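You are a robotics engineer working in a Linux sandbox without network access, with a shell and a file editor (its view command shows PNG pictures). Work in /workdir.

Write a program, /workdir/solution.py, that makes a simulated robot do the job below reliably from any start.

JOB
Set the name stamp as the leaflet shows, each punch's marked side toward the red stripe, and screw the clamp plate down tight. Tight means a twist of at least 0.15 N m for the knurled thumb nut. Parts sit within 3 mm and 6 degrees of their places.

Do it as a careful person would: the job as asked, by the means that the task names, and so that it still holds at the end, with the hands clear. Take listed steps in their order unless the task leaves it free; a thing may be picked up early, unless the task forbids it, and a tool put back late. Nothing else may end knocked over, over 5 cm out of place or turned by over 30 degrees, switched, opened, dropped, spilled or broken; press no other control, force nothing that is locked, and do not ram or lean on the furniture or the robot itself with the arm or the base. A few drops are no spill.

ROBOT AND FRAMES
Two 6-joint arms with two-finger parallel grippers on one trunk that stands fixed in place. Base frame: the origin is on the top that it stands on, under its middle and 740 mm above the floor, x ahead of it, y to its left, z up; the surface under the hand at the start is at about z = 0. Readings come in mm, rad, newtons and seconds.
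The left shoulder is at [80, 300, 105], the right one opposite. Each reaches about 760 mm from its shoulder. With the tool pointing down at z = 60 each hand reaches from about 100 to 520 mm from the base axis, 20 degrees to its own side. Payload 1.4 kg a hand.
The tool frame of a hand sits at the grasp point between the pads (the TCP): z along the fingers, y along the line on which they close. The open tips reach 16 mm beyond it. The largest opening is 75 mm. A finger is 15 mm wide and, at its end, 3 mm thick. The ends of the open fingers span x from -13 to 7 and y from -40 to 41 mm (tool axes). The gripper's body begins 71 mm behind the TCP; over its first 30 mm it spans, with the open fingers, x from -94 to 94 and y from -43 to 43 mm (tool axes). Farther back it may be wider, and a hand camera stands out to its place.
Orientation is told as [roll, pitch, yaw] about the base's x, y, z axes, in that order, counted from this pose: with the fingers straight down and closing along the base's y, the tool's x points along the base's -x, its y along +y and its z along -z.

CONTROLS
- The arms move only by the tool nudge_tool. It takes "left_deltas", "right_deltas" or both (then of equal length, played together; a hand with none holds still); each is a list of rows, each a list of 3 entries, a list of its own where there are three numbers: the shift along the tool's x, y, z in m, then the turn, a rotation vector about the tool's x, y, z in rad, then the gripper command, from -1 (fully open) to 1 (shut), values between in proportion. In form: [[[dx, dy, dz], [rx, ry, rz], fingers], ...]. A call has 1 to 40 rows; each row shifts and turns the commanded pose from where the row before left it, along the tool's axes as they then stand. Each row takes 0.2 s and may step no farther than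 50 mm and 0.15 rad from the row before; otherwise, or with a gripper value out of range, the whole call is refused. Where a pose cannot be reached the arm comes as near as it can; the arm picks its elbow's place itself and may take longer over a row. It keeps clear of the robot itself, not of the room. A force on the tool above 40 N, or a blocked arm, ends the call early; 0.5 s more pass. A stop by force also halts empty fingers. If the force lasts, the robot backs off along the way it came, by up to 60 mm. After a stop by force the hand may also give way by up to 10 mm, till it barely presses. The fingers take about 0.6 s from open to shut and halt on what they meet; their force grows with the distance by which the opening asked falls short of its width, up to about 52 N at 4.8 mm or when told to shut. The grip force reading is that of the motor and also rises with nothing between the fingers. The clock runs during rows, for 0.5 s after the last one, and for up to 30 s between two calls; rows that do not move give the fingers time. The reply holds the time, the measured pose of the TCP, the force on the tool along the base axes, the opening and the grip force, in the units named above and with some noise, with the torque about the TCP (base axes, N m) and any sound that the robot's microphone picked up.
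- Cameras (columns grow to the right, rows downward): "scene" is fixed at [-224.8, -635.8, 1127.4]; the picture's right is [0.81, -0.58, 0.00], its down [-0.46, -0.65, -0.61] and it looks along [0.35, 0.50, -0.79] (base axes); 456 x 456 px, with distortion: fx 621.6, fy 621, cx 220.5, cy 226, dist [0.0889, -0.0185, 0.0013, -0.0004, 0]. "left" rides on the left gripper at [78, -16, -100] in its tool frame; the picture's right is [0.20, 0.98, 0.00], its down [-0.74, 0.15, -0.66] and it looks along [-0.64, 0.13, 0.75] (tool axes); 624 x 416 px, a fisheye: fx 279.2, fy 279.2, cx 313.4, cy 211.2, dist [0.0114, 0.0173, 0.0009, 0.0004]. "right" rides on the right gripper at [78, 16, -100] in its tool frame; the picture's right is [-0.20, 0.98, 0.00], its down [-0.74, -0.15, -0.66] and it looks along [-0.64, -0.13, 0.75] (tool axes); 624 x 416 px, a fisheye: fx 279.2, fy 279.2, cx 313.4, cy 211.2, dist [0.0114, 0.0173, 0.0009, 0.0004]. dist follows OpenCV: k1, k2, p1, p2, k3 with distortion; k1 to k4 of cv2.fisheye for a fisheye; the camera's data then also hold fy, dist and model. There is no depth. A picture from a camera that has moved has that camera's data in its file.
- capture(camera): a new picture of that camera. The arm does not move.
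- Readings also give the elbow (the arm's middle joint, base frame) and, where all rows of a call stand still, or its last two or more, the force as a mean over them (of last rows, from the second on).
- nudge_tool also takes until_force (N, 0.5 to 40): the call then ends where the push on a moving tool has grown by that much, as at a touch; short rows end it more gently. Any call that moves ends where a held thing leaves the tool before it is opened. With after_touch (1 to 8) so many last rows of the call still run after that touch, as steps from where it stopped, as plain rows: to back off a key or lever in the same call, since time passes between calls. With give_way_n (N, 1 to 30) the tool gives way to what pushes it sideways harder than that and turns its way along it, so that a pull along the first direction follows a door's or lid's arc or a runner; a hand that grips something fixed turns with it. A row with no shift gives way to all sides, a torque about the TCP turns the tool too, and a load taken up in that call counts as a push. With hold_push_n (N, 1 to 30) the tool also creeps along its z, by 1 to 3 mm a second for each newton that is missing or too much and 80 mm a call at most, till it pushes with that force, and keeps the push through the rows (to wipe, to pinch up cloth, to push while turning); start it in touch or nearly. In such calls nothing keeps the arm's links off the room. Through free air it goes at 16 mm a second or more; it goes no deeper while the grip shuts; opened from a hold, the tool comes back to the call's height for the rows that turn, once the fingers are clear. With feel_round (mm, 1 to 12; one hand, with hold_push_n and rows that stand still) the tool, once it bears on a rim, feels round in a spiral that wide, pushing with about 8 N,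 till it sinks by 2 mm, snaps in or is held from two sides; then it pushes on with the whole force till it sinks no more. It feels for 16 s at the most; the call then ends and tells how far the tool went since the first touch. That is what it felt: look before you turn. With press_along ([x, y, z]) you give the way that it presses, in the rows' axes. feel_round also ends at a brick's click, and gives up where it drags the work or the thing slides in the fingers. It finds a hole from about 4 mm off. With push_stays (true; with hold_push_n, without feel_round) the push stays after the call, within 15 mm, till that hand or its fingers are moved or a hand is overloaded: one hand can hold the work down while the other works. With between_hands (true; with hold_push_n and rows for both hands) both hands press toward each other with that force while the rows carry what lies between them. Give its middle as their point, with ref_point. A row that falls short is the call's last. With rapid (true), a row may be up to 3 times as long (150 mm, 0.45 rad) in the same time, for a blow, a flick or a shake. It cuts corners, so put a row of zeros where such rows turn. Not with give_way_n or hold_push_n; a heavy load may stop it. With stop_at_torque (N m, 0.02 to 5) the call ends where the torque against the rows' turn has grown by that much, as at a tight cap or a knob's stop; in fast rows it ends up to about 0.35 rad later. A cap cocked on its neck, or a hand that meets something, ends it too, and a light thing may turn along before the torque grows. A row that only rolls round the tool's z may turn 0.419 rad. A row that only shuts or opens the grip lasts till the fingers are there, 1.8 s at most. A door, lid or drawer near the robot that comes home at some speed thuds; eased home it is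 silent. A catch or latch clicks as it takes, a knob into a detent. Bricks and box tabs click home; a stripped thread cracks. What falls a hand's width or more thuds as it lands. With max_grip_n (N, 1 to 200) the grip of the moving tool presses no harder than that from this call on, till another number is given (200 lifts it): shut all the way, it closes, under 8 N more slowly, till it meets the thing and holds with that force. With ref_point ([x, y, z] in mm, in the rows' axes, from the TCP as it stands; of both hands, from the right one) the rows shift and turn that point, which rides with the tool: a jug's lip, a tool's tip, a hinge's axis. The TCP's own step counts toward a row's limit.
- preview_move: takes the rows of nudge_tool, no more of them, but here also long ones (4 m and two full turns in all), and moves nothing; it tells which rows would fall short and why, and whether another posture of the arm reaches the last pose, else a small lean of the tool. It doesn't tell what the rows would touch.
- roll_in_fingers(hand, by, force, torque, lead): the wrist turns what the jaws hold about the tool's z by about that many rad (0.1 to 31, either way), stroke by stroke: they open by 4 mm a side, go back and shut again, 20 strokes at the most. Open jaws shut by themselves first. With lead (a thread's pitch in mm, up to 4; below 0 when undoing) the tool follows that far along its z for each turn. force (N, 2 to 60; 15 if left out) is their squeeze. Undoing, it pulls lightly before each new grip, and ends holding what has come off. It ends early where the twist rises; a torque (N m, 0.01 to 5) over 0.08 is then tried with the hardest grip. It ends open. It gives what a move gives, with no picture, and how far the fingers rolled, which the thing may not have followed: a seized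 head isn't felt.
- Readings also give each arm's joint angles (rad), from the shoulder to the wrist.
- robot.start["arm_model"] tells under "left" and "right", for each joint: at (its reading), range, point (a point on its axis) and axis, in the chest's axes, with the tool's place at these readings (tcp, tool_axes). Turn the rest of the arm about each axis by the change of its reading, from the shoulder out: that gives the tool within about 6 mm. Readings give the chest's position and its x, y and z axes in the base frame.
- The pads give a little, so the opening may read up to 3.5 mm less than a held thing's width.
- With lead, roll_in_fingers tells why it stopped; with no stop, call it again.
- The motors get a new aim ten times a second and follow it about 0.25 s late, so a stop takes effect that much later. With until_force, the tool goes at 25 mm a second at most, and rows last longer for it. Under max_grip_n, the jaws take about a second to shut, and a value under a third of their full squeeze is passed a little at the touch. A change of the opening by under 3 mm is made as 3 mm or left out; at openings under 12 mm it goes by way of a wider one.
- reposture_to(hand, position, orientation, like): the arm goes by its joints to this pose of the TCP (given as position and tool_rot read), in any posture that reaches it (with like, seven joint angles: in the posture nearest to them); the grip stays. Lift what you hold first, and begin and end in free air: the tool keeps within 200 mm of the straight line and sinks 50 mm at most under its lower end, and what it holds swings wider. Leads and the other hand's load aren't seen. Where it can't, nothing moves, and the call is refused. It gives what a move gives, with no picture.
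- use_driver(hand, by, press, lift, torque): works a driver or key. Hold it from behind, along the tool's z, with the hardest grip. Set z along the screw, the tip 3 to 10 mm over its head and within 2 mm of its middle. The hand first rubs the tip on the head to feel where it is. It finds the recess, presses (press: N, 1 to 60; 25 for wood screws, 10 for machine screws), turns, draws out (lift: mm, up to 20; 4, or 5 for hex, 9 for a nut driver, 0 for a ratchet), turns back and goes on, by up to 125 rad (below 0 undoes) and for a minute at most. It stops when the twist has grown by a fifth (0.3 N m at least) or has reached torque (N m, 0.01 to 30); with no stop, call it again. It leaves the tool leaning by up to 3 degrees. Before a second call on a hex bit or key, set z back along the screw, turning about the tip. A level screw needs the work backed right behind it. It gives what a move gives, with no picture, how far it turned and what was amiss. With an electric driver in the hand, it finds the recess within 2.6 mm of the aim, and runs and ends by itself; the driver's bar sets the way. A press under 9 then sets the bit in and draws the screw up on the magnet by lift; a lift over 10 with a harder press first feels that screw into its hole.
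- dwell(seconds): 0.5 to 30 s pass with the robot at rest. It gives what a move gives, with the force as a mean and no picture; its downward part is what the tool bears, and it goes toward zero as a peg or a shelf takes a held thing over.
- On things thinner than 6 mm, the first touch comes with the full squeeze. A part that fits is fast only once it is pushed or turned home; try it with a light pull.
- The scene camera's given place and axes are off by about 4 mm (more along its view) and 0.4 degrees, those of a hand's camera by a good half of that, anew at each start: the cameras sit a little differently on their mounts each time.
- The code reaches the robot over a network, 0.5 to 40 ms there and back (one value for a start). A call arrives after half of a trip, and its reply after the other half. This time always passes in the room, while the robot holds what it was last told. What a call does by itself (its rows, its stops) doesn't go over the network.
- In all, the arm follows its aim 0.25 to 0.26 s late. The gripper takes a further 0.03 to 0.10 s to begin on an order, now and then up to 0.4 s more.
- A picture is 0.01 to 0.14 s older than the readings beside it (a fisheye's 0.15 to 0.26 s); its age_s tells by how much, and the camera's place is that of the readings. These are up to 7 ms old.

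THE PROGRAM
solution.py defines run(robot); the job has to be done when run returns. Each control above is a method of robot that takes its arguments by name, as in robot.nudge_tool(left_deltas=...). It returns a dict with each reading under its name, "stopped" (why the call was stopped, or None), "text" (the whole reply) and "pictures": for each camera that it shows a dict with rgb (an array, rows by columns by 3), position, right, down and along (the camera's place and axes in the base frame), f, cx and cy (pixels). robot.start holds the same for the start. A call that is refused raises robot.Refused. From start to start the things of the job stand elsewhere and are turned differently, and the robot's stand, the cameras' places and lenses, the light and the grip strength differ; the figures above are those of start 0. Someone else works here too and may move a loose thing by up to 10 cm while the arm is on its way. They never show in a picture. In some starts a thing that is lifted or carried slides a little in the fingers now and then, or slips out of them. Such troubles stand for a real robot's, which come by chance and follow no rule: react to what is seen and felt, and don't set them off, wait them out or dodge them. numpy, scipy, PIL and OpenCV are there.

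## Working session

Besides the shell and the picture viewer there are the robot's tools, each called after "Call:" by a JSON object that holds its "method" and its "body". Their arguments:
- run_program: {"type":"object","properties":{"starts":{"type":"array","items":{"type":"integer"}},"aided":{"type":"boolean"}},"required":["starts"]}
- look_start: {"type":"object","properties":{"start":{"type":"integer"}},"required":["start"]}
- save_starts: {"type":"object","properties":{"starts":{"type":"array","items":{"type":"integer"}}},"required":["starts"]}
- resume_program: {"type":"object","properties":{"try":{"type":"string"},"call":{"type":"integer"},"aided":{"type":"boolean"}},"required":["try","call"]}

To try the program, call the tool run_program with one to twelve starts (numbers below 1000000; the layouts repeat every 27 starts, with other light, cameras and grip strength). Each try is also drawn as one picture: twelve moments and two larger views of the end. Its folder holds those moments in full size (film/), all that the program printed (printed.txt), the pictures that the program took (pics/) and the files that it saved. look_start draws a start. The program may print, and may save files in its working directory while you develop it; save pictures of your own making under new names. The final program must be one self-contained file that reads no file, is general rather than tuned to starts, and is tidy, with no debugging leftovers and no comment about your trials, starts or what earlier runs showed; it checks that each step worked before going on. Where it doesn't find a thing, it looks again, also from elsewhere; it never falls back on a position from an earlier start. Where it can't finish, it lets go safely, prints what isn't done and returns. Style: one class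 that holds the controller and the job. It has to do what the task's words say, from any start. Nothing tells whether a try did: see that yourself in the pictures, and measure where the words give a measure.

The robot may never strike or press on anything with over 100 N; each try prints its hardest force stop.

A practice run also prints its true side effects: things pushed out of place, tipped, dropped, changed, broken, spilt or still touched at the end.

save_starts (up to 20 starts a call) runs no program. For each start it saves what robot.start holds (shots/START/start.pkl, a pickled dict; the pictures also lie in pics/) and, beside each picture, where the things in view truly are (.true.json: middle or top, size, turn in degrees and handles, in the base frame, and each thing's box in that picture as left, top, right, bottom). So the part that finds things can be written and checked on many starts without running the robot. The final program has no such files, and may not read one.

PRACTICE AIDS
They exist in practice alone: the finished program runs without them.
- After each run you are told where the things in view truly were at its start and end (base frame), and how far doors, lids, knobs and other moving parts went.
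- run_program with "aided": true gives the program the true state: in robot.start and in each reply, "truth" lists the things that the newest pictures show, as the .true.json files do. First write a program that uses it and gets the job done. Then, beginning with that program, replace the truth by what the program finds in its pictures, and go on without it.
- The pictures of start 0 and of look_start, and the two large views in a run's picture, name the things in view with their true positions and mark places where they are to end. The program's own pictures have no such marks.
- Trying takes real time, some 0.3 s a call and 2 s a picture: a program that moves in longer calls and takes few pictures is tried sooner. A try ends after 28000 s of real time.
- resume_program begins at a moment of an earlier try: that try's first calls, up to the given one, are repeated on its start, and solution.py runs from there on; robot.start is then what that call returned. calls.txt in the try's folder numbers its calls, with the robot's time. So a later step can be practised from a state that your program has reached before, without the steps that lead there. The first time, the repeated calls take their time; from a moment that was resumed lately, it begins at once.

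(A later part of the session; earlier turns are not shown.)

```bash
cd /workdir && cat build.sh && cat dev/tidy.py && cat dev/ed.py && cat src/a_head.py src/b_geometry.py
```

```text
# usage: sh build.sh [dev [SCENARIO_FILE] | final]
cd /workdir; cat src/[a-z]_*.py > dev/job.py
if [ "$1" = dev ]; then cat dev/job.py dev/harness.py $2 > solution.py; fi
if [ "$1" = final ]; then grep -v '# DBG$' dev/job.py | cat -s > /tmp/s.py; python3 dev/tidy.py; fi
python3 -m py_compile dev/job.py solution.py
import ast,re,collections
s=open('/tmp/s.py').read()
assert 'DBG' not in s and 'self.say' not in s
open('/workdir/solution.py','w').write(s)
t=ast.parse(s)
for i,l in enumerate(s.split('\n')):
    if len(l)>100 or l!=l.rstrip(): print('long',i+1,len(l))
words=collections.Counter(re.findall(r'[A-Za-z_]\w*',s))
for n in ast.walk(t):
    if isinstance(n,ast.FunctionDef):
        if words[n.name]<2 and n.name not in('run','__init__'): print('unused def',n.name)
        st={x.id for x in ast.walk(n) if isinstance(x,ast.Name) and isinstance(x.ctx,ast.Store)}|{a.arg for a in n.args.args}
        ld={x.id for x in ast.walk(n) if isinstance(x,ast.Name) and isinstance(x.ctx,ast.Load)}
        u=st-ld-{'_','self'}
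        if u: print('unused in',n.name,u)
for n in t.body:
    if isinstance(n,ast.Assign):
        for x in ast.walk(n.targets[0]):
            if isinstance(x,ast.Name) and words[x.id]<2: print('unused const',x.id)
attrs=collections.Counter(x.attr for x in ast.walk(t) if isinstance(x,ast.Attribute) and isinstance(x.ctx,ast.Load))
for x in ast.walk(t):
    if isinstance(x,ast.Attribute) and isinstance(x.ctx,ast.Store) and not attrs[x.attr]: print('unused attr',x.attr)
    if isinstance(x,ast.Call) and getattr(x.func,'id','')=='SimpleNamespace':
        for k in x.keywords:
            if not attrs[k.arg]: print('unused field',k.arg)
print(len(s.split('\n')),'lines')
def sub(f,a,b):
    p='/workdir/src/'+f; s=open(p).read(); assert s.count(a)==1,(f,a,s.count(a)); open(p,'w').write(s.replace(a,b))
def cut(f,a,b,new):
    p='/workdir/src/'+f; s=open(p).read(); i=s.index(a); k=s.index(b,i) if b else len(s); open(p,'w').write(s[:i]+new+s[k:])
"""Sets the name stamp: the punches into the holder, the clamp plate on top, both nuts tight.

Lengths are in mm, angles in rad. Places are kept in the frame of the felt mat: its origin is on
the table under the mat's middle, x points away from the robot, y to the left and z up. The arms'
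readings are too far off for this job, so every hand picture is matched to the edges of the mat,
the holder and the plate, and that match keeps a model of each arm calibrated.
"""
import re
from functools import cache, partial
from types import SimpleNamespace

import cv2
import numpy as np
from numpy.linalg import inv, norm
from scipy import ndimage
from scipy.spatial.transform import Rotation
from scipy.special import expit

X, Y, Z = np.eye(3)

# The job. Each line: the x of its row on the holder, and its letters from right to left.
LINES = ((15, "DIVRASHA"), (-15, "BRASS"))
SEATS = [(row, index) for row, (_, letters) in enumerate(LINES) for index in range(len(letters))]
PITCH = 19.0
TIGHT, WRIST_FRICTION = 0.15, 0.18

# The station. Sizes come as half lengths in x and y.
MAT, MAT_TOP, FELT_BOTTOM = (159.3, 369.2), 9.2, 7.5
HOLDER, HOLDER_TOP, HOLDER_X = (31.2, 128.1), 27.5, 30.0
POCKET, POCKET_FLOOR = (9.15, 7.6), 15.5
STUD_Y, STUD_TOP = 112.0, 43.0
PLATE, PLATE_THICK, PLATE_X, REST_TOP = (28.22, 127.25), 6.0, -85.0, 19.4
SLOTS = ((15, (6.74, 75.15)), (-15, (6.74, 46.64)))
LEAFLET_HALF, LEAFLET_LEAN = 210.0, 0.53
NUT_RADIUS, NUT_HOLE, NUT_HIGH, THREAD, THREAD_START = 12.4, 3.6, 10.7, 1.25, 40.3

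# A punch: the origin is under its foot and its marked side faces -y. Boxes: half x, half y, z, z.
FOOT, SHANK = (7.3, 8.8, 0.0, 11.0), (7.5, 5.8, 11.0, 30.0)
FACE_Z, MARK_Z, GRIP_Z = 31.25, 20.0, 23.5
STROKES = {
    "A": [[(-4, -4.1), (0, 4.2), (4, -4.1)], [(-2.5, -1.65), (2.5, -1.65)]],
    "B": [[(-4.1, .2), (2.5, .1), (3.5, 2.8), (1.6, 4.2), (-4.1, 4.2), (-4.1, -4.2), (2, -4.2),
           (4.2, -2.9), (3.2, .5)]],
    "D": [[(-4.1, -4.2), (-4.1, 4.2), (.85, 4.2), (4.1, 2.2), (4.1, -2.2), (.85, -4.2),
           (-4.1, -4.2)]],
    "E": [[(4.1, 4.2), (-4.1, 4.2), (-4.1, -4.2), (4.1, -4.2)], [(-4.1, 0), (2.1, 0)]],
    "H": [[(-4.1, -4.2), (-4.1, 4.2)], [(4.1, -4.2), (4.1, 4.2)], [(-4.1, 0), (4.1, 0)]],
    "I": [[(0, -4.2), (0, 4.2)], [(-2.1, 4.2), (2.1, 4.2)], [(-2.1, -4.2), (2.1, -4.2)]],
    "K": [[(-4, -4.1), (-4, 4.1)], [(4, 4.1), (-3.9, -.9)], [(-1.2, .9), (4, -4.1)]],
    "L": [[(-4.1, 4.1), (-4.1, -4.2), (4, -4.2)]],
    "R": [[(-4.1, -4.1), (-4.1, 4.2), (2, 4.2), (4.2, 2.6), (3.1, -.1), (-4.1, -.5)],
          [(-.2, -.3), (3.9, -4.1)]],
    "S": [[(3.9, 3.1), (1.8, 4.3), (-2, 4.3), (-4.1, 2.8), (-3.6, .75), (3.6, -.75), (4.1, -2.8),
           (2, -4.3), (-1.8, -4.3), (-3.9, -3.1)]],
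    "V": [[(-4, 4.2), (0, -4.1), (4, 4.2)]],
}
SYMMETRIC = "HIS"
# How well the edges of a thing have to match those of the pictures when it is first found.
OUTLINE_MATCH = {"punch": 0.33, "nut": 0.48}

# The channels that are made of each picture. PLAIN is low only for dark grey, as on the fingers.
LIGHT, GREEN, BLUE, PLAIN = range(4)

# An arm: the step to each joint and its axis, from the shoulder out, then the step to the TCP.
LINKS = ((0, 0, 105), (20, 0, 0), (0, 0, 264), (-60, 0, 245), (0, 0, 74.5), (0, 0, 0))
AXES = (Z, Y, Y, Y, X, Z)
TCP = np.array([44, 0, 165.8])
LOW = np.array([-2.58, -1.536, 0.035, -1.536, -1.536, -2.059])
HIGH = np.array([2.58, 2.059, 3.054, 1.536, 1.536, 2.059])
STIFFNESS = np.array([80, 80, 80, 10, 10, 10])
DOWN = np.diag([-1.0, 1, -1, 1])
PARKED = np.array([0.35, 0.0, 1.55, 1.35, 0, 0])

# Spread of an arm's calibration: base twist, joint zeros, sag, slack, tool twist, local twist.
ARM_SPREAD = np.array([15, 15, 8, .02, .025, .03] + [.03] * 6 + [0, .01, .01, .015, .015, 0]
                      + [.002] * 6 + [3, 3, 3, .01, .01, .01] + [.4, .4, .4, .002, .002, .002])
ARM_SLACK = np.array([-.003, -.001, 0, -.002, -.003, -.004])
# How far a joint's aim has to lead it: friction, friction per load, offset, offset per load.
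LEAD = np.array([[9, 0, 0, 0], [0, 19, 0, 2], [4, 14, 0, 2],
                 [14, 0, 0, 20], [14, 20, 0, 35], [14, 0, 0, 0]]) * 1e-3

# The hand in the tool frame, as cross-sections (z, x from, x to, y from, y to). A finger's y counts
# from its pad; the camera's is that of the left hand.
FINGER = ((16, -6, 7, 0, 2.5), (2, -18, 7.5, 0, 4.5), (-22, -38, 8.5, 0, 11), (-42, -60, 9.5, 0, 18),
          (-58, -94, 11, 0, 25), (-72, -94, 11, 0, 25))
PALM = ((-60, -94, 11, -47, 47), (-92, -94, 11, -47, 47))
WRIST = ((-92, -78, -10, -35, 35), (-205, -78, -10, -35, 35))
CAMERA = ((-93, 68, 96, -31, -1), (-105, 0, 96, -31, -1), (-135, -10, 85, -31, -1))
# Balls around the left hand, by which the robot keeps it off its own body: middle and radius.
BALLS = np.array([(-43, 0, -85, 69), (83, -20, -124, 15), (-23, 0, -42, 62)])
# The edges that a finger shows its camera: from, to, the side that is not finger.
FINGER_EDGES = (((7, 2, 14), (7.5, 4, 2), Y), ((7.5, 3.9, -2), (9, 11.2, -30), Y),
                ((6, .8, 14.8), (6, 2, 14.8), X + Z), ((5, .6, 16), (-5, .6, 16), -Y),
                ((-9, .35, 12), (-36, 1.5, -20), -Y))

# The height map that keeps the hands off things: its half size, and how much its layers are grown.
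RELIEF_SPAN = np.array([460, 720])
RELIEF_GROWTH = np.array([0, 2, 4, 7, 12])
# Hands and what they carry travel above this height, which nothing on the table reaches.
CEILING = 49.0

# How wide the fingers open at least for each kind of thing, and between which gaps they hold it.
OPENING = {"punch": 27.0, "nut": 39.0, "plate": 75.0}
HOLD = {"punch": (8.5, 36), "nut": (20, 29), "plate": (52, 59)}
WIDE = 46.0
# What it costs to put a thing down and grasp it anew, on the scale of StampSetter.effort.
REGRASP = 12.0
# How far the hand may lean, in degrees, while it turns a nut.
NUT_LEANS = np.array([0, 10])
# How a punch is turned about the leading corner of its foot as it enters its pocket.
TILT = np.radians([10, -12, 0])


def pose(shift=(0, 0, 0), turn=(0, 0, 0)):
    """Rigid transforms from shifts and rotation vectors; leading axes broadcast."""
    shift, turn = np.broadcast_arrays(np.array(shift, float), np.array(turn, float))
    out = np.zeros(shift.shape[:-1] + (4, 4))
    out[..., :3, :3] = Rotation.from_rotvec(turn.reshape(-1, 3).copy()).as_matrix().reshape(
        shift.shape + (3,))
    out[..., :3, 3] = shift
    out[..., 3, 3] = 1
    return out


def turned(axis, angle):
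    return pose(turn=np.multiply.outer(angle, axis))


def twisted(six):
    return pose(six[..., :3], six[..., 3:])


def twist(m):
    """Shift and rotation vector of rigid transforms, the reverse of twisted."""
    turn = Rotation.from_matrix(m[..., :3, :3].reshape(-1, 3, 3)).as_rotvec()
    return np.concatenate([m[..., :3, 3], turn.reshape(m.shape[:-2] + (3,))], -1)


def moved(m, points):
    return np.asarray(points, float) @ np.swapaxes(m[..., :3, :3], -1, -2) + m[..., None, :3, 3]


def about(point, change):
    """A change of pose that is given about a point instead of the origin."""
    return pose(point) @ change @ pose(-point)


def heading(m):
    return np.arctan2(m[..., 1, 0], m[..., 0, 0])


def grid(*axes):
    """All combinations of the given values, one a row."""
    return np.stack(np.meshgrid(*axes, indexing="ij"), -1).reshape(-1, len(axes)).astype(float)


def lowest(values):
    """The indices of the least of some values."""
    return np.unravel_index(np.argmin(values), np.shape(values))


def box(place, half_x, half_y, bottom, top):
    """A box as the pose of its middle and its half lengths."""
    return place @ pose((0, 0, (bottom + top) / 2)), np.array([half_x, half_y, (top - bottom) / 2])


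def corners(solid):
    return moved(solid[0], grid((-1, 1), (-1, 1), (-1, 1)) * solid[1])


def skin(sections, step):
    """Points on the surface through a row of cross-sections, one array for each stretch."""
    stretches = []
    for a, b in zip(sections, sections[1:]):
        points = []
        for z, x0, x1, y0, y1 in np.linspace(a, b, int(abs(b[0] - a[0]) / step) + 2):
            xs, ys = (np.linspace(p, q, int((q - p) / step) + 2) for p, q in ((x0, x1), (y0, y1)))
            points += [grid(xs, (y0, y1), z), grid((x0, x1), ys[1:-1], z)]
        stretches.append(np.vstack(points))
    return stretches


def chain(q):
    """The frames of an arm's joints and of its tool, from the foot of the arm."""
    frames = [np.eye(4)]
    for i, (link, axis) in enumerate(zip(LINKS, AXES)):
        frames.append(frames[-1] @ pose(link, np.multiply.outer(q[..., i], axis)))
    return frames[1:] + [frames[-1] @ pose(TCP)]


def joints_for(tool):
    """The joint angles, elbow up, for tool poses; NaN where they are out of reach."""
    wrist = tool[..., :3, 3] - tool[..., :3, :3] @ TCP - LINKS[0]
    swing = np.arctan2(wrist[..., 1], wrist[..., 0])
    r = turned(Z, -swing) @ tool
    pitch = np.arctan2(r[..., 0, 2], r[..., 2, 2]) % (2 * np.pi)
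    out = np.hypot(wrist[..., 0], wrist[..., 1]) - LINKS[1][0] - LINKS[4][2] * np.sin(pitch)
    up = wrist[..., 2] - LINKS[4][2] * np.cos(pitch)
    upper, fore = norm(LINKS[2]), norm(LINKS[3])
    cosine = (out ** 2 + up ** 2 - upper ** 2 - fore ** 2) / (2 * upper * fore)
    bend = np.arccos(np.where(abs(cosine) < 1, cosine, np.nan))
    shoulder = np.arctan2(out, up) - np.arctan2(fore * np.sin(bend), upper + fore * np.cos(bend))
    elbow = bend - np.arctan2(LINKS[3][0], LINKS[3][2])
    return np.stack([swing, shoulder, elbow, pitch - shoulder - elbow,
                     -np.arcsin(r[..., 1, 2]), np.arctan2(r[..., 1, 0], r[..., 1, 1])], -1)


def torques(q, point, force):
    """The torque about each joint, in N m, of a force at a point of the tool."""
    frames = chain(q)
    at = moved(frames[-1], [point])[..., 0, :]
    return np.stack([np.cross(f[..., :3, :3] @ axis, at - f[..., :3, 3]) @ force
                     for f, axis in zip(frames, AXES)], -1) / 1000


def load(q):
    """The lever of the hand's weight about each joint, in units of 300 mm."""
    return torques(q, (-44, 0, -110), Z) / 0.3


def eased(count):
    """Fractions of a way for so many rows, slow at both ends."""
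    return (1 - np.cos(np.linspace(0, np.pi, max(int(count), 1) + 1)[1:])) / 2


def camera_pose(picture):
    axes = np.column_stack([picture["right"], picture["down"], picture["along"]])
    return pose(picture["position"], Rotation.from_matrix(axes).as_rotvec())


def pixels(lens, points):
    """Columns and rows of points that are given in the camera's axes."""
    x, y, z = np.moveaxis(points, -1, 0)
    k = lens["dist"]
    if lens["model"] == "fisheye":
        radius = np.hypot(x, y) + 1e-9
        angle = np.minimum(np.arctan2(radius, z), 1.8)
        scale = angle * np.polyval([k[3], k[2], k[1], k[0], 1], angle ** 2) / radius
    else:
        scale = np.polyval([k[4], k[1], k[0], 1], (x * x + y * y) / z ** 2) / z
    return np.stack([lens["f"] * x * scale + lens["cx"], lens["fy"] * y * scale + lens["cy"]], -1)


def project(view, points):
    return pixels(view.lens, (points - view.pose[:3, 3]) @ view.pose[:3, :3])


def sample(image, where, outside=0.0):
    """An image's values at columns and rows."""
    return ndimage.map_coordinates(image, [where[..., 1], where[..., 0]], order=1, cval=outside)


def edge(start, end, side, channel, step=4.0, fine=False):
    """Points along an edge as rows: place, direction, the side on which the channel is higher,
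    the channel, and whether the edge is too near to others for a wide search."""
    length = norm(np.subtract(end, start))
    points = np.linspace(start, end, max(3, int(length / step)))
    rest = np.r_[np.subtract(end, start) / length, side, channel, fine]
    return np.hstack([points, np.tile(rest, (len(points), 1))])


def rectangle(middle, half, inward, channel, trim, **options):
    """The edges of a level rectangle; inward is 1 where the channel is higher inside, else -1."""
    return np.vstack([edge(middle + out * far - along * (long - trim),
                           middle + out * far + along * (long - trim),
                           -inward * out, channel, **options)
                      for axis, along, far, long in ((X, Y, *half), (Y, X, *half[::-1]))
                      for out in (axis, -axis)])


def stroke_image(letter, points, blur):
    """How white a punch's mirrored letter is at points of its face."""
    a, b = (np.array([p for line in STROKES[letter] for p in line[part]]) * (-1, 1)
            for part in (slice(None, -1), slice(1, None)))
    offset = points[..., None, :2] - a
    along = np.clip((offset * (b - a)).sum(-1) / ((b - a) ** 2).sum(-1), 0, 1)
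    return expit((1 - norm(offset - along[..., None] * (b - a), axis=-1).min(-1)) / blur)


def best_place(points, image, patches, angles):
    """Where a pattern of weighted rectangles (weight, x, y, half x, half y) best fits a top view."""
    cell = points[1, 0, 0] - points[0, 0, 0]
    reach = int(max(np.hypot(abs(x) + a, abs(y) + b) for _, x, y, a, b in patches) / cell)
    steps = cell * np.arange(-reach, reach + 1)
    scores = []
    for angle in angles:
        local = moved(turned(Z, -angle), grid(steps, steps, 0))
        pattern = sum(weight * (abs(local[:, 0] - x) < a) * (abs(local[:, 1] - y) < b)
                      for weight, x, y, a, b in patches).reshape(len(steps), -1)
        scores.append(cv2.filter2D(image.astype(np.float32), -1, pattern / abs(pattern).sum(),
                                   borderType=cv2.BORDER_CONSTANT))
    turn, *at = lowest(-np.array(scores))
    return pose(points[tuple(at)], angles[turn] * Z)


def plane(xs, ys, z):
    return grid(xs, ys, z).reshape(len(xs), len(ys), 3)


def hand_poses(points, yaws, leans, back=0.0):
    """Tool poses that point at given places from above. A lean tips the hand to its camera's side."""
    return (pose(points, np.multiply.outer(yaws, Z)) @ DOWN @ turned(Y, -np.radians(leans))
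            @ pose(np.multiply.outer(back, -Z)))


@cache
def creases(kind):
    """Points along the edges of a punch or a nut, as rows of four vectors: the place, the stretch
    of edge that it stands for, and the normals of the faces that show it."""
    if kind == "nut":
        rims = [(radius * X + z * Z, radius / 10 * Y, up, side) for z, up in ((0, -Z), (NUT_HIGH, Z))
                for radius, side in ((NUT_RADIUS, X), (NUT_HOLE, up))]
        return moved(turned(Z, np.radians(np.arange(0, 360, 12))), np.vstack(rims)).reshape(-1, 4, 3)
    rows = []
    for place, half in (box(np.eye(4), *part) for part in (FOOT, SHANK)):
        for along, first, second in ((X, Y, Z), (Y, X, Z), (Z, X, Y)):
            for a, b, step in grid((-1, 1), (-1, 1), (-0.7, -0.25, 0.25, 0.7)):
                point = place[:3, 3] + (a * first + b * second + step * along) * half
                waist = abs(point[2] - FOOT[3]) < 0.1 and along is not Z
                rows.append((point, 0.3 * along * half, a * first, a * first if waist else b * second))
    return np.array(rows)


def body(kind):
    """Points along the edges of a punch or a nut, the corners included."""
    places, stretches = creases(kind)[:, :2].swapaxes(0, 1)
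    return np.vstack([places - stretches, places + stretches])


def middle_of(thing):
    return moved(thing.pose, body(thing.kind)).mean(0)


def overturned(nut):
    """The pose of a nut with its other face up."""
    return nut @ about(NUT_HIGH / 2 * Z, turned(Y, np.pi))


def resting(kind, tilts):
    """Poses of a thing that touches the ground with its middle over the origin, for given tilts
    in degrees about x and y."""
    turns = pose(turn=np.radians(np.c_[tilts, np.zeros(len(tilts))]))
    points = moved(turns, body(kind))
    return pose(-np.c_[points[..., :2].mean(1), points[..., 2].min(1)]) @ turns


def grasps_of(kind):
    """The ways to grasp a thing: tool poses in its frame, with their leans and their drawbacks.
    Those that are not plain serve only to bring it to a better place."""
    quarters = np.pi / 2 * np.arange(4)
    height, options = {
        "plate": (5, (quarters[1::2], range(-30, 31, 5), (0, 2), 0, (0, -65, 65, -90, 90),
                      (0, -0.2, 0.2))),
        "nut": (8, (np.radians(range(0, 360, 15)), np.r_[-140, -130, -70:71:10, 130, 140], (0, 3),
                    (0, -5), 0, 0)),
        "punch": (GRIP_Z, (quarters, np.r_[-135:-60:7.5, -60:60:5, 60:136:7.5], (0, 3, 6),
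                           (0, -9, -17), 0, 0))}[kind]
    yaws, leans, backs, lows, alongs, skews = grid(*options).T
    # A punch is held a little aside, so that the fingers pass its neighbour in the holder.
    aside = -3.0 * (kind == "punch") * (abs(np.cos(yaws)) > 0.5) * (abs(leans) < 35)
    points = np.column_stack([aside, alongs, height + lows])
    poses = about(points, turned(Y, skews)) @ hand_poses(points, yaws, leans, backs + 10)
    oddities = np.count_nonzero([lows, alongs, skews], axis=0)
    return SimpleNamespace(poses=poses, leans=leans, plain=oddities == 0,
                           drawbacks=backs / 2 + 3 * oddities + abs(alongs) / 20)


def best_route(first, costs, finish, drawbacks):
    """The cheapest way from a first grasp over stopovers to a last grasp; the costs are given by
    arm, stopover and grasp. Gives its cost, the first arm and grasp, and the stopovers."""
    onward, route = finish, []
    for _ in range(4):
        pick = costs + (onward + drawbacks)[:, None]
        put = costs + pick.min((0, 2))[:, None] + REGRASP
        onward = np.minimum(finish, put.min(1))
    total = first + put.min(1)
    arm, grasp = lowest(total)
    while not route or (len(route) < 4 and onward[arm, grasp] < finish[arm, grasp]):
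        route.append(put[arm, :, grasp].argmin())
        arm, grasp = lowest(pick[:, route[-1]])
    return total.min(), lowest(total), route
```

```bash
cd /workdir && cat src/c_motion.py src/e_room.py
```

```text
class StampSetter:
    """The controller of both arms, and the job."""

    def __init__(self, robot):
        self.robot = robot
        self.arms = [self.new_arm("left", 1), self.new_arm("right", -1)]
        self.base = np.eye(4)
        self.holder = pose((HOLDER_X, 0, 0))
        self.plate = self.new_thing("plate", pose((PLATE_X, 0, REST_TOP)))
        self.plate_is_landmark = True
        self.patterns = self.letter_patterns()
        self.leaflet = SimpleNamespace(pose=pose((MAT[0] + 10, 0, 0), LEAFLET_LEAN * Y), half=500)
        self.grasps = {kind: grasps_of(kind) for kind in OPENING}
        self.things, self.views, self.reads, self.lost = [], [], [], []
        self.random = np.random.default_rng(0)
        self.surveyed, self.tight, self.troubles = False, [], 0

    def new_thing(self, kind, place):
        """A punch's letter is None till it is read, and sided tells that its marked side is known.
        A thing that is grasped askew turns in the fingers by an unknown angle."""
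        return SimpleNamespace(kind=kind, pose=place, letter=None, match=0.0, sided=False,
                               seat=None, grasp=None, askew=False)

    # The arms' models

    def new_arm(self, name, side):
        start = self.robot.start
        arm = SimpleNamespace(
            name=name, side=side, foot=pose((60, 300 * side, 0)), way=np.zeros(6), held=None,
            model=np.r_[np.zeros(18), ARM_SLACK, np.zeros(12)], doubt=np.diag(ARM_SPREAD ** 2),
            lead=LEAD.copy(), lead_doubt=np.tile(np.eye(4) * 3e-3 ** 2, (6, 1, 1)),
            push=np.zeros(6), opening=75.0, astray=True, parked=False, outlooks=None,
            looks=0, barred=[], picked_at=None, window=None)
        self.read(arm, start)
        arm.aim = arm.last_look = arm.q
        arm.camera = inv(arm.foot @ chain(arm.q)[-1]) @ camera_pose(start["pictures"][name])
        return arm

    def read(self, arm, reply):
        turn = Rotation.from_euler("xyz", reply[arm.name + "_tool_rot"]).as_rotvec()
        arm.q = joints_for(inv(arm.foot) @ pose(reply[arm.name + "_position"], turn) @ DOWN)
        arm.gap = reply[arm.name + "_finger_gap"]
        arm.reply = reply

    def joint_errors(self, model, q, way):
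        """By how much the links truly stand beyond the motors' readings."""
        return model[..., 6:12] + model[..., 12:18] * load(q) + model[..., 18:24] * way

    def mounts(self, arm, model):
        """The true pose of an arm's foot, and the offset of its tool."""
        return (self.base @ arm.foot @ twisted(model[..., :6]),
                twisted(model[..., 24:30] + model[..., 30:]))

    def links(self, arm):
        return arm.q + self.joint_errors(arm.model, arm.q, arm.way)

    def tool(self, arm, links=None, model=None):
        """The true pose of the tool, as it stands or at the given link angles."""
        model = arm.model if model is None else model
        if links is None:
            links = arm.q + self.joint_errors(model, arm.q, arm.way)
        foot, offset = self.mounts(arm, model)
        return foot @ chain(links)[-1] @ offset

    def links_for(self, arm, tool, margin=0.05):
        """The link angles for true tool poses; NaN where a joint would be near its limit."""
        foot, offset = self.mounts(arm, arm.model)
        links = joints_for(inv(foot) @ tool @ inv(offset))
        q = links - arm.model[6:12]
        return np.where(((q > LOW + margin) & (q < HIGH - margin)).all(-1)[..., None], links, np.nan)

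    def lead_terms(self, q, way):
        weight = load(q)
        return np.stack([way, way * abs(weight), np.ones_like(weight), weight], -1)

    def learn_lead(self, arm, joints):
        """Learns from how far the given joints came to rest behind their aims."""
        terms = self.lead_terms(arm.q, arm.way)
        for j in np.flatnonzero(joints):
            doubt = arm.lead_doubt[j] + np.diag([3e-4, 0, 5e-4, 0]) ** 2
            gain = doubt @ terms[j] / (terms[j] @ doubt @ terms[j] + 4e-3 ** 2)
            arm.lead[j] += gain * np.clip(arm.aim[j] - arm.q[j] - terms[j] @ arm.lead[j], -.02, .02)
            arm.lead_doubt[j] = doubt - np.outer(gain, terms[j] @ doubt)

    # Motion

    def rows(self, arm, aims):
        """Joint aims as the argument of a move."""
        tools = chain(np.vstack([arm.aim, aims]))[-1]
        return {arm.name + "_deltas": [
            [(step[:3] / 1000).tolist(), step[3:].tolist(), 1 - arm.opening / 37.5]
            for step in twist(inv(tools[:-1]) @ tools[1:])]}

    def send(self, arm, aims, **options):
        """Plays joint aims as rows. Tells whether they all ran."""
        tools = chain(np.vstack([arm.aim, aims]))[-1]
        steps = twist(inv(tools[:-1]) @ tools[1:])
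        splits = np.maximum(norm(steps[:, :3], axis=1) / 45, norm(steps[:, 3:], axis=1) / 0.14)
        splits /= 3 if options.get("rapid") else 1
        aims = np.vstack([np.linspace(a, b, int(n) + 2)[1:]
                          for a, b, n in zip(np.vstack([arm.aim, aims]), aims, splits)])
        for part in np.split(aims, range(40, len(aims), 40)):
            reply = self.robot.nudge_tool(**self.rows(arm, part), **options)
            self.read(arm, reply)
            arm.aim, arm.parked = part[-1], False
            if reply["stopped"] or any("out of reach" in key for key in reply):
                arm.aim, arm.push, arm.astray = arm.q, np.zeros(6), True
                return False
        return True

    def drive(self, arm, path, free=True, push=(0, 0, 0), **options):
        """Takes the links along a path. Each joint's aim leads it by its friction, and by what
        it takes to push with the given force. A move that touches something is not free.
        Tells whether the arm got to the end."""
        path = np.atleast_2d(path)
        if np.isnan(path).any():
            raise RuntimeError("a pose is out of reach")
        at, aim, aims, driven = self.links(arm), arm.aim - arm.push, [], np.zeros(6, bool)
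        for links in path:
            going = abs(links - at) > 8e-4
            arm.way = np.where(going, np.sign(links - at), arm.way)
            q = links - self.joint_errors(arm.model, links - arm.model[6:12], arm.way)
            aim = np.where(going, q + (self.lead_terms(q, arm.way) * arm.lead).sum(-1), aim)
            at, driven = np.where(going, links, at), driven | going
            aims.append(aim)
        aims, push = np.array(aims + aims[-1:]), torques(path[-1], 25 * Z, push) / STIFFNESS
        aims += np.linspace(arm.push, push, len(aims))
        arm.push = push
        arrived = self.send(arm, np.clip(aims, LOW + 0.005, HIGH - 0.005), **options)
        if arm.held:
            arm.held.pose = self.tool(arm) @ arm.held.grasp
        if arm.reply["stopped"]:
            raise RuntimeError(arm.reply["stopped"])
        if free and arrived:
            self.learn_lead(arm, driven)
        return arrived

    def straight(self, start, goal, step):
        """Tool poses from one to another, about so many mm apart."""
        way = twist(inv(start) @ goal)
        count = max(norm(way[:3]), 150 * norm(way[3:])) / step + 1
        return start @ twisted(np.multiply.outer(eased(count), way))

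    def glide(self, arm, *goals, step=4.0, free=True, **options):
        """Moves the tool in straight lines through the given poses."""
        stops = [self.tool(arm), *goals]
        tools = np.vstack([self.straight(a, b, step) for a, b in zip(stops, stops[1:])])
        self.drive(arm, self.links_for(arm, tools, margin=0), free, **options)

    def settle(self, arm, goal, within, lever=30.0):
        """Corrects the tool's pose till it is about that near to the goal, also at so long a lever."""
        for leniency in np.linspace(1, 2.5, 7):
            off = twist(about(-goal[:3, 3], self.tool(arm) @ inv(goal)))
            if norm(off * (1, 1, 0.5, 20, 20, lever)) < within * leniency or arm.astray:
                break
            self.drive(arm, self.links_for(arm, goal, margin=0))

    def descend(self, arm, *goals, within, lever=30.0):
        """Glides down and settles. Gives the height at which something holds the hand up, or 0."""
        lead = arm.lead.copy()
        self.glide(arm, *goals)
        self.settle(arm, goals[-1], within, lever)
        height = (self.tool(arm) - goals[-1])[2, 3]
        if height < 3.5 + within:
            return 0.0
        self.say("   held up", height)  # DBG
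        arm.lead = lead
        return height

    def resync(self, arm):
        """In free air, makes the robot's commanded pose the one that is kept here."""
        tool, (swing, shoulder, elbow, pitch, side, roll) = arm.foot @ chain(arm.aim)[-1], arm.aim
        like = [-arm.side * swing, shoulder, 0, elbow, pitch, np.pi / 2 - arm.side * side,
                -arm.side * roll]
        self.read(arm, self.robot.reposture_to(
            hand=arm.name, position=tool[:3, 3].tolist(), like=[float(v) for v in like],
            orientation=Rotation.from_matrix((tool @ DOWN)[:3, :3]).as_euler("xyz").tolist()))
        arm.astray = False

    def grip(self, arm, opening):
        arm.opening = float(np.clip(opening, 0, 75))
        self.send(arm, [arm.aim] * 2)

    # Keeping clear of things

    def relief(self, but=()):
        """A height map with a cell per mm, in layers that are grown sideways more and more."""
        heights = np.zeros(2 * RELIEF_SPAN, np.float32)
        solids = [box(np.eye(4), *MAT, 0, MAT_TOP)] + self.solids(but)
        for points in sorted(map(corners, solids), key=lambda points: points[:, 2].max()):
            outline = (points[:, :2] + RELIEF_SPAN)[:, ::-1].round().astype(np.int32)
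            cv2.fillConvexPoly(heights, cv2.convexHull(outline), points[:, 2].max())
        return np.dstack([cv2.dilate(heights, cv2.getStructuringElement(
            cv2.MORPH_ELLIPSE, (2 * grown + 1, 2 * grown + 1))) for grown in RELIEF_GROWTH])

    def clearance(self, relief, places, points):
        """For each pose, about how far the points that ride with it stay from everything."""
        at = moved(places, points)
        cells = np.clip(at[..., :2] + RELIEF_SPAN + 0.5, 0, 2 * RELIEF_SPAN - 1).astype(int)
        above = (at[..., 2:] - relief[cells[..., 0], cells[..., 1]]).min(-2)
        room = np.maximum(above, np.r_[-np.inf, RELIEF_GROWTH[:-1]]).min(-1)
        sheet = moved(inv(self.leaflet.pose), at)
        beside = abs(sheet[..., 1]) - self.leaflet.half
        return np.minimum(room, np.maximum(-sheet[..., 0] - 2, beside - 8).min(-1))

    def outline(self, arm, opening):
        """Points on the whole hand, in the tool frame."""
        camera = np.vstack(skin(CAMERA, 14)) * (1, arm.side, 1)
        tips = [(piece + opening / 2 * Y) * (1, side, 1)
                for piece in skin(FINGER[:2], 5) for side in (1, -1)]
        return np.vstack([camera, *tips, *self.hand_points(arm, opening, 13)])

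    def carried(self, arm):
        """Points on the hand and on what it holds, in the tool frame."""
        solids = self.boxes_of(arm.held, arm.held.grasp) if arm.held else []
        return np.vstack([self.outline(arm, max(arm.opening, arm.gap)),
                          *(moved(place, grid(*[np.linspace(-h, h, int(h / 6) + 2) for h in half]))
                            for place, half in solids)])

    def above(self, arm, tool):
        """The pose straight above a tool pose at which the hand is free to travel."""
        level = CEILING + (4 if arm.held else 12)
        return pose(max(0, level - moved(tool, self.carried(arm))[:, 2].min()) * Z) @ tool

    def rise(self, arm):
        tool = self.tool(arm)
        goal = self.above(arm, tool)
        if goal[2, 3] > tool[2, 3] + 5:
            path = self.links_for(arm, self.straight(tool, goal, 7), margin=-0.3)
            self.drive(arm, np.vstack([self.links(arm), path[~np.isnan(path[:, 0])]]), free=False)

    def make_way(self, arm):
        for other in self.arms:
            if other is not arm and not other.parked:
                self.park(other)

    def travel(self, arm, goal):
        """Takes an arm to the goal's link angles, with the other one out of the way."""
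        self.make_way(arm)
        if not self.arc(arm, goal):
            self.park(arm)
            if not self.arc(arm, goal):
                raise RuntimeError("there is no clear way for the hand")

    def arc(self, arm, goal, leeway=8):
        """Moves the joints on the lowest arc that clears everything. Tells whether that worked."""
        if np.isnan(goal).any():
            raise RuntimeError("a pose is out of reach")
        self.rise(arm)
        if arm.astray:
            self.resync(arm)
        start, points, s = self.links(arm), self.carried(arm), np.linspace(0, 1, 61)[:, None]
        relief = np.maximum(self.relief(but=[arm.held]), CEILING)
        ahead = np.clip(s * 1.3 - 0.15, 0, 1)
        ahead, bump = ahead ** 2 * (3 - 2 * ahead), np.sin(np.pi / 2 * np.clip(4 - abs(8 * s - 4), 0, 1))
        best = None
        for rise in (0, .04, .08, .13, .2, .3, .45):
            path = start + (goal - start) * (ahead if rise else s) - rise * bump * np.eye(6)[1]
            tools = self.tool(arm, path)
            room = np.minimum(self.clearance(relief, tools, points),
                              self.room_from_body(arm, tools, path) + 8)
            gone = np.r_[0, np.cumsum(norm(np.diff(moved(tools, points[::40]), axis=0), axis=2).max(1))]
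            needed = np.minimum(11, np.minimum(min(room[0], 3) - 2 + gone / 8,
                                               min(room[-1], 3) - 2 + (gone[-1] - gone) / 8))
            if best is None or (room - needed).min() > best[0] + 1:
                best = (room - needed).min(), path, gone
            if best[0] >= 0:
                break
        spare, path, gone = best
        if spare < -leeway:
            return False
        marks = gone[-1] * eased(gone[-1] / 40 + 3)
        return self.drive(arm, np.column_stack([np.interp(marks, gone, joint) for joint in path.T]))

    def parking(self, arm):
        return PARKED * (arm.side, 1, 1, 1, 1, 1)

    def park(self, arm):
        arm.parked = any(self.arc(arm, self.parking(arm), leeway=np.inf) for _ in range(3))
        if not arm.parked:
            raise RuntimeError(f"the {arm.name} arm does not get out of the way")
```

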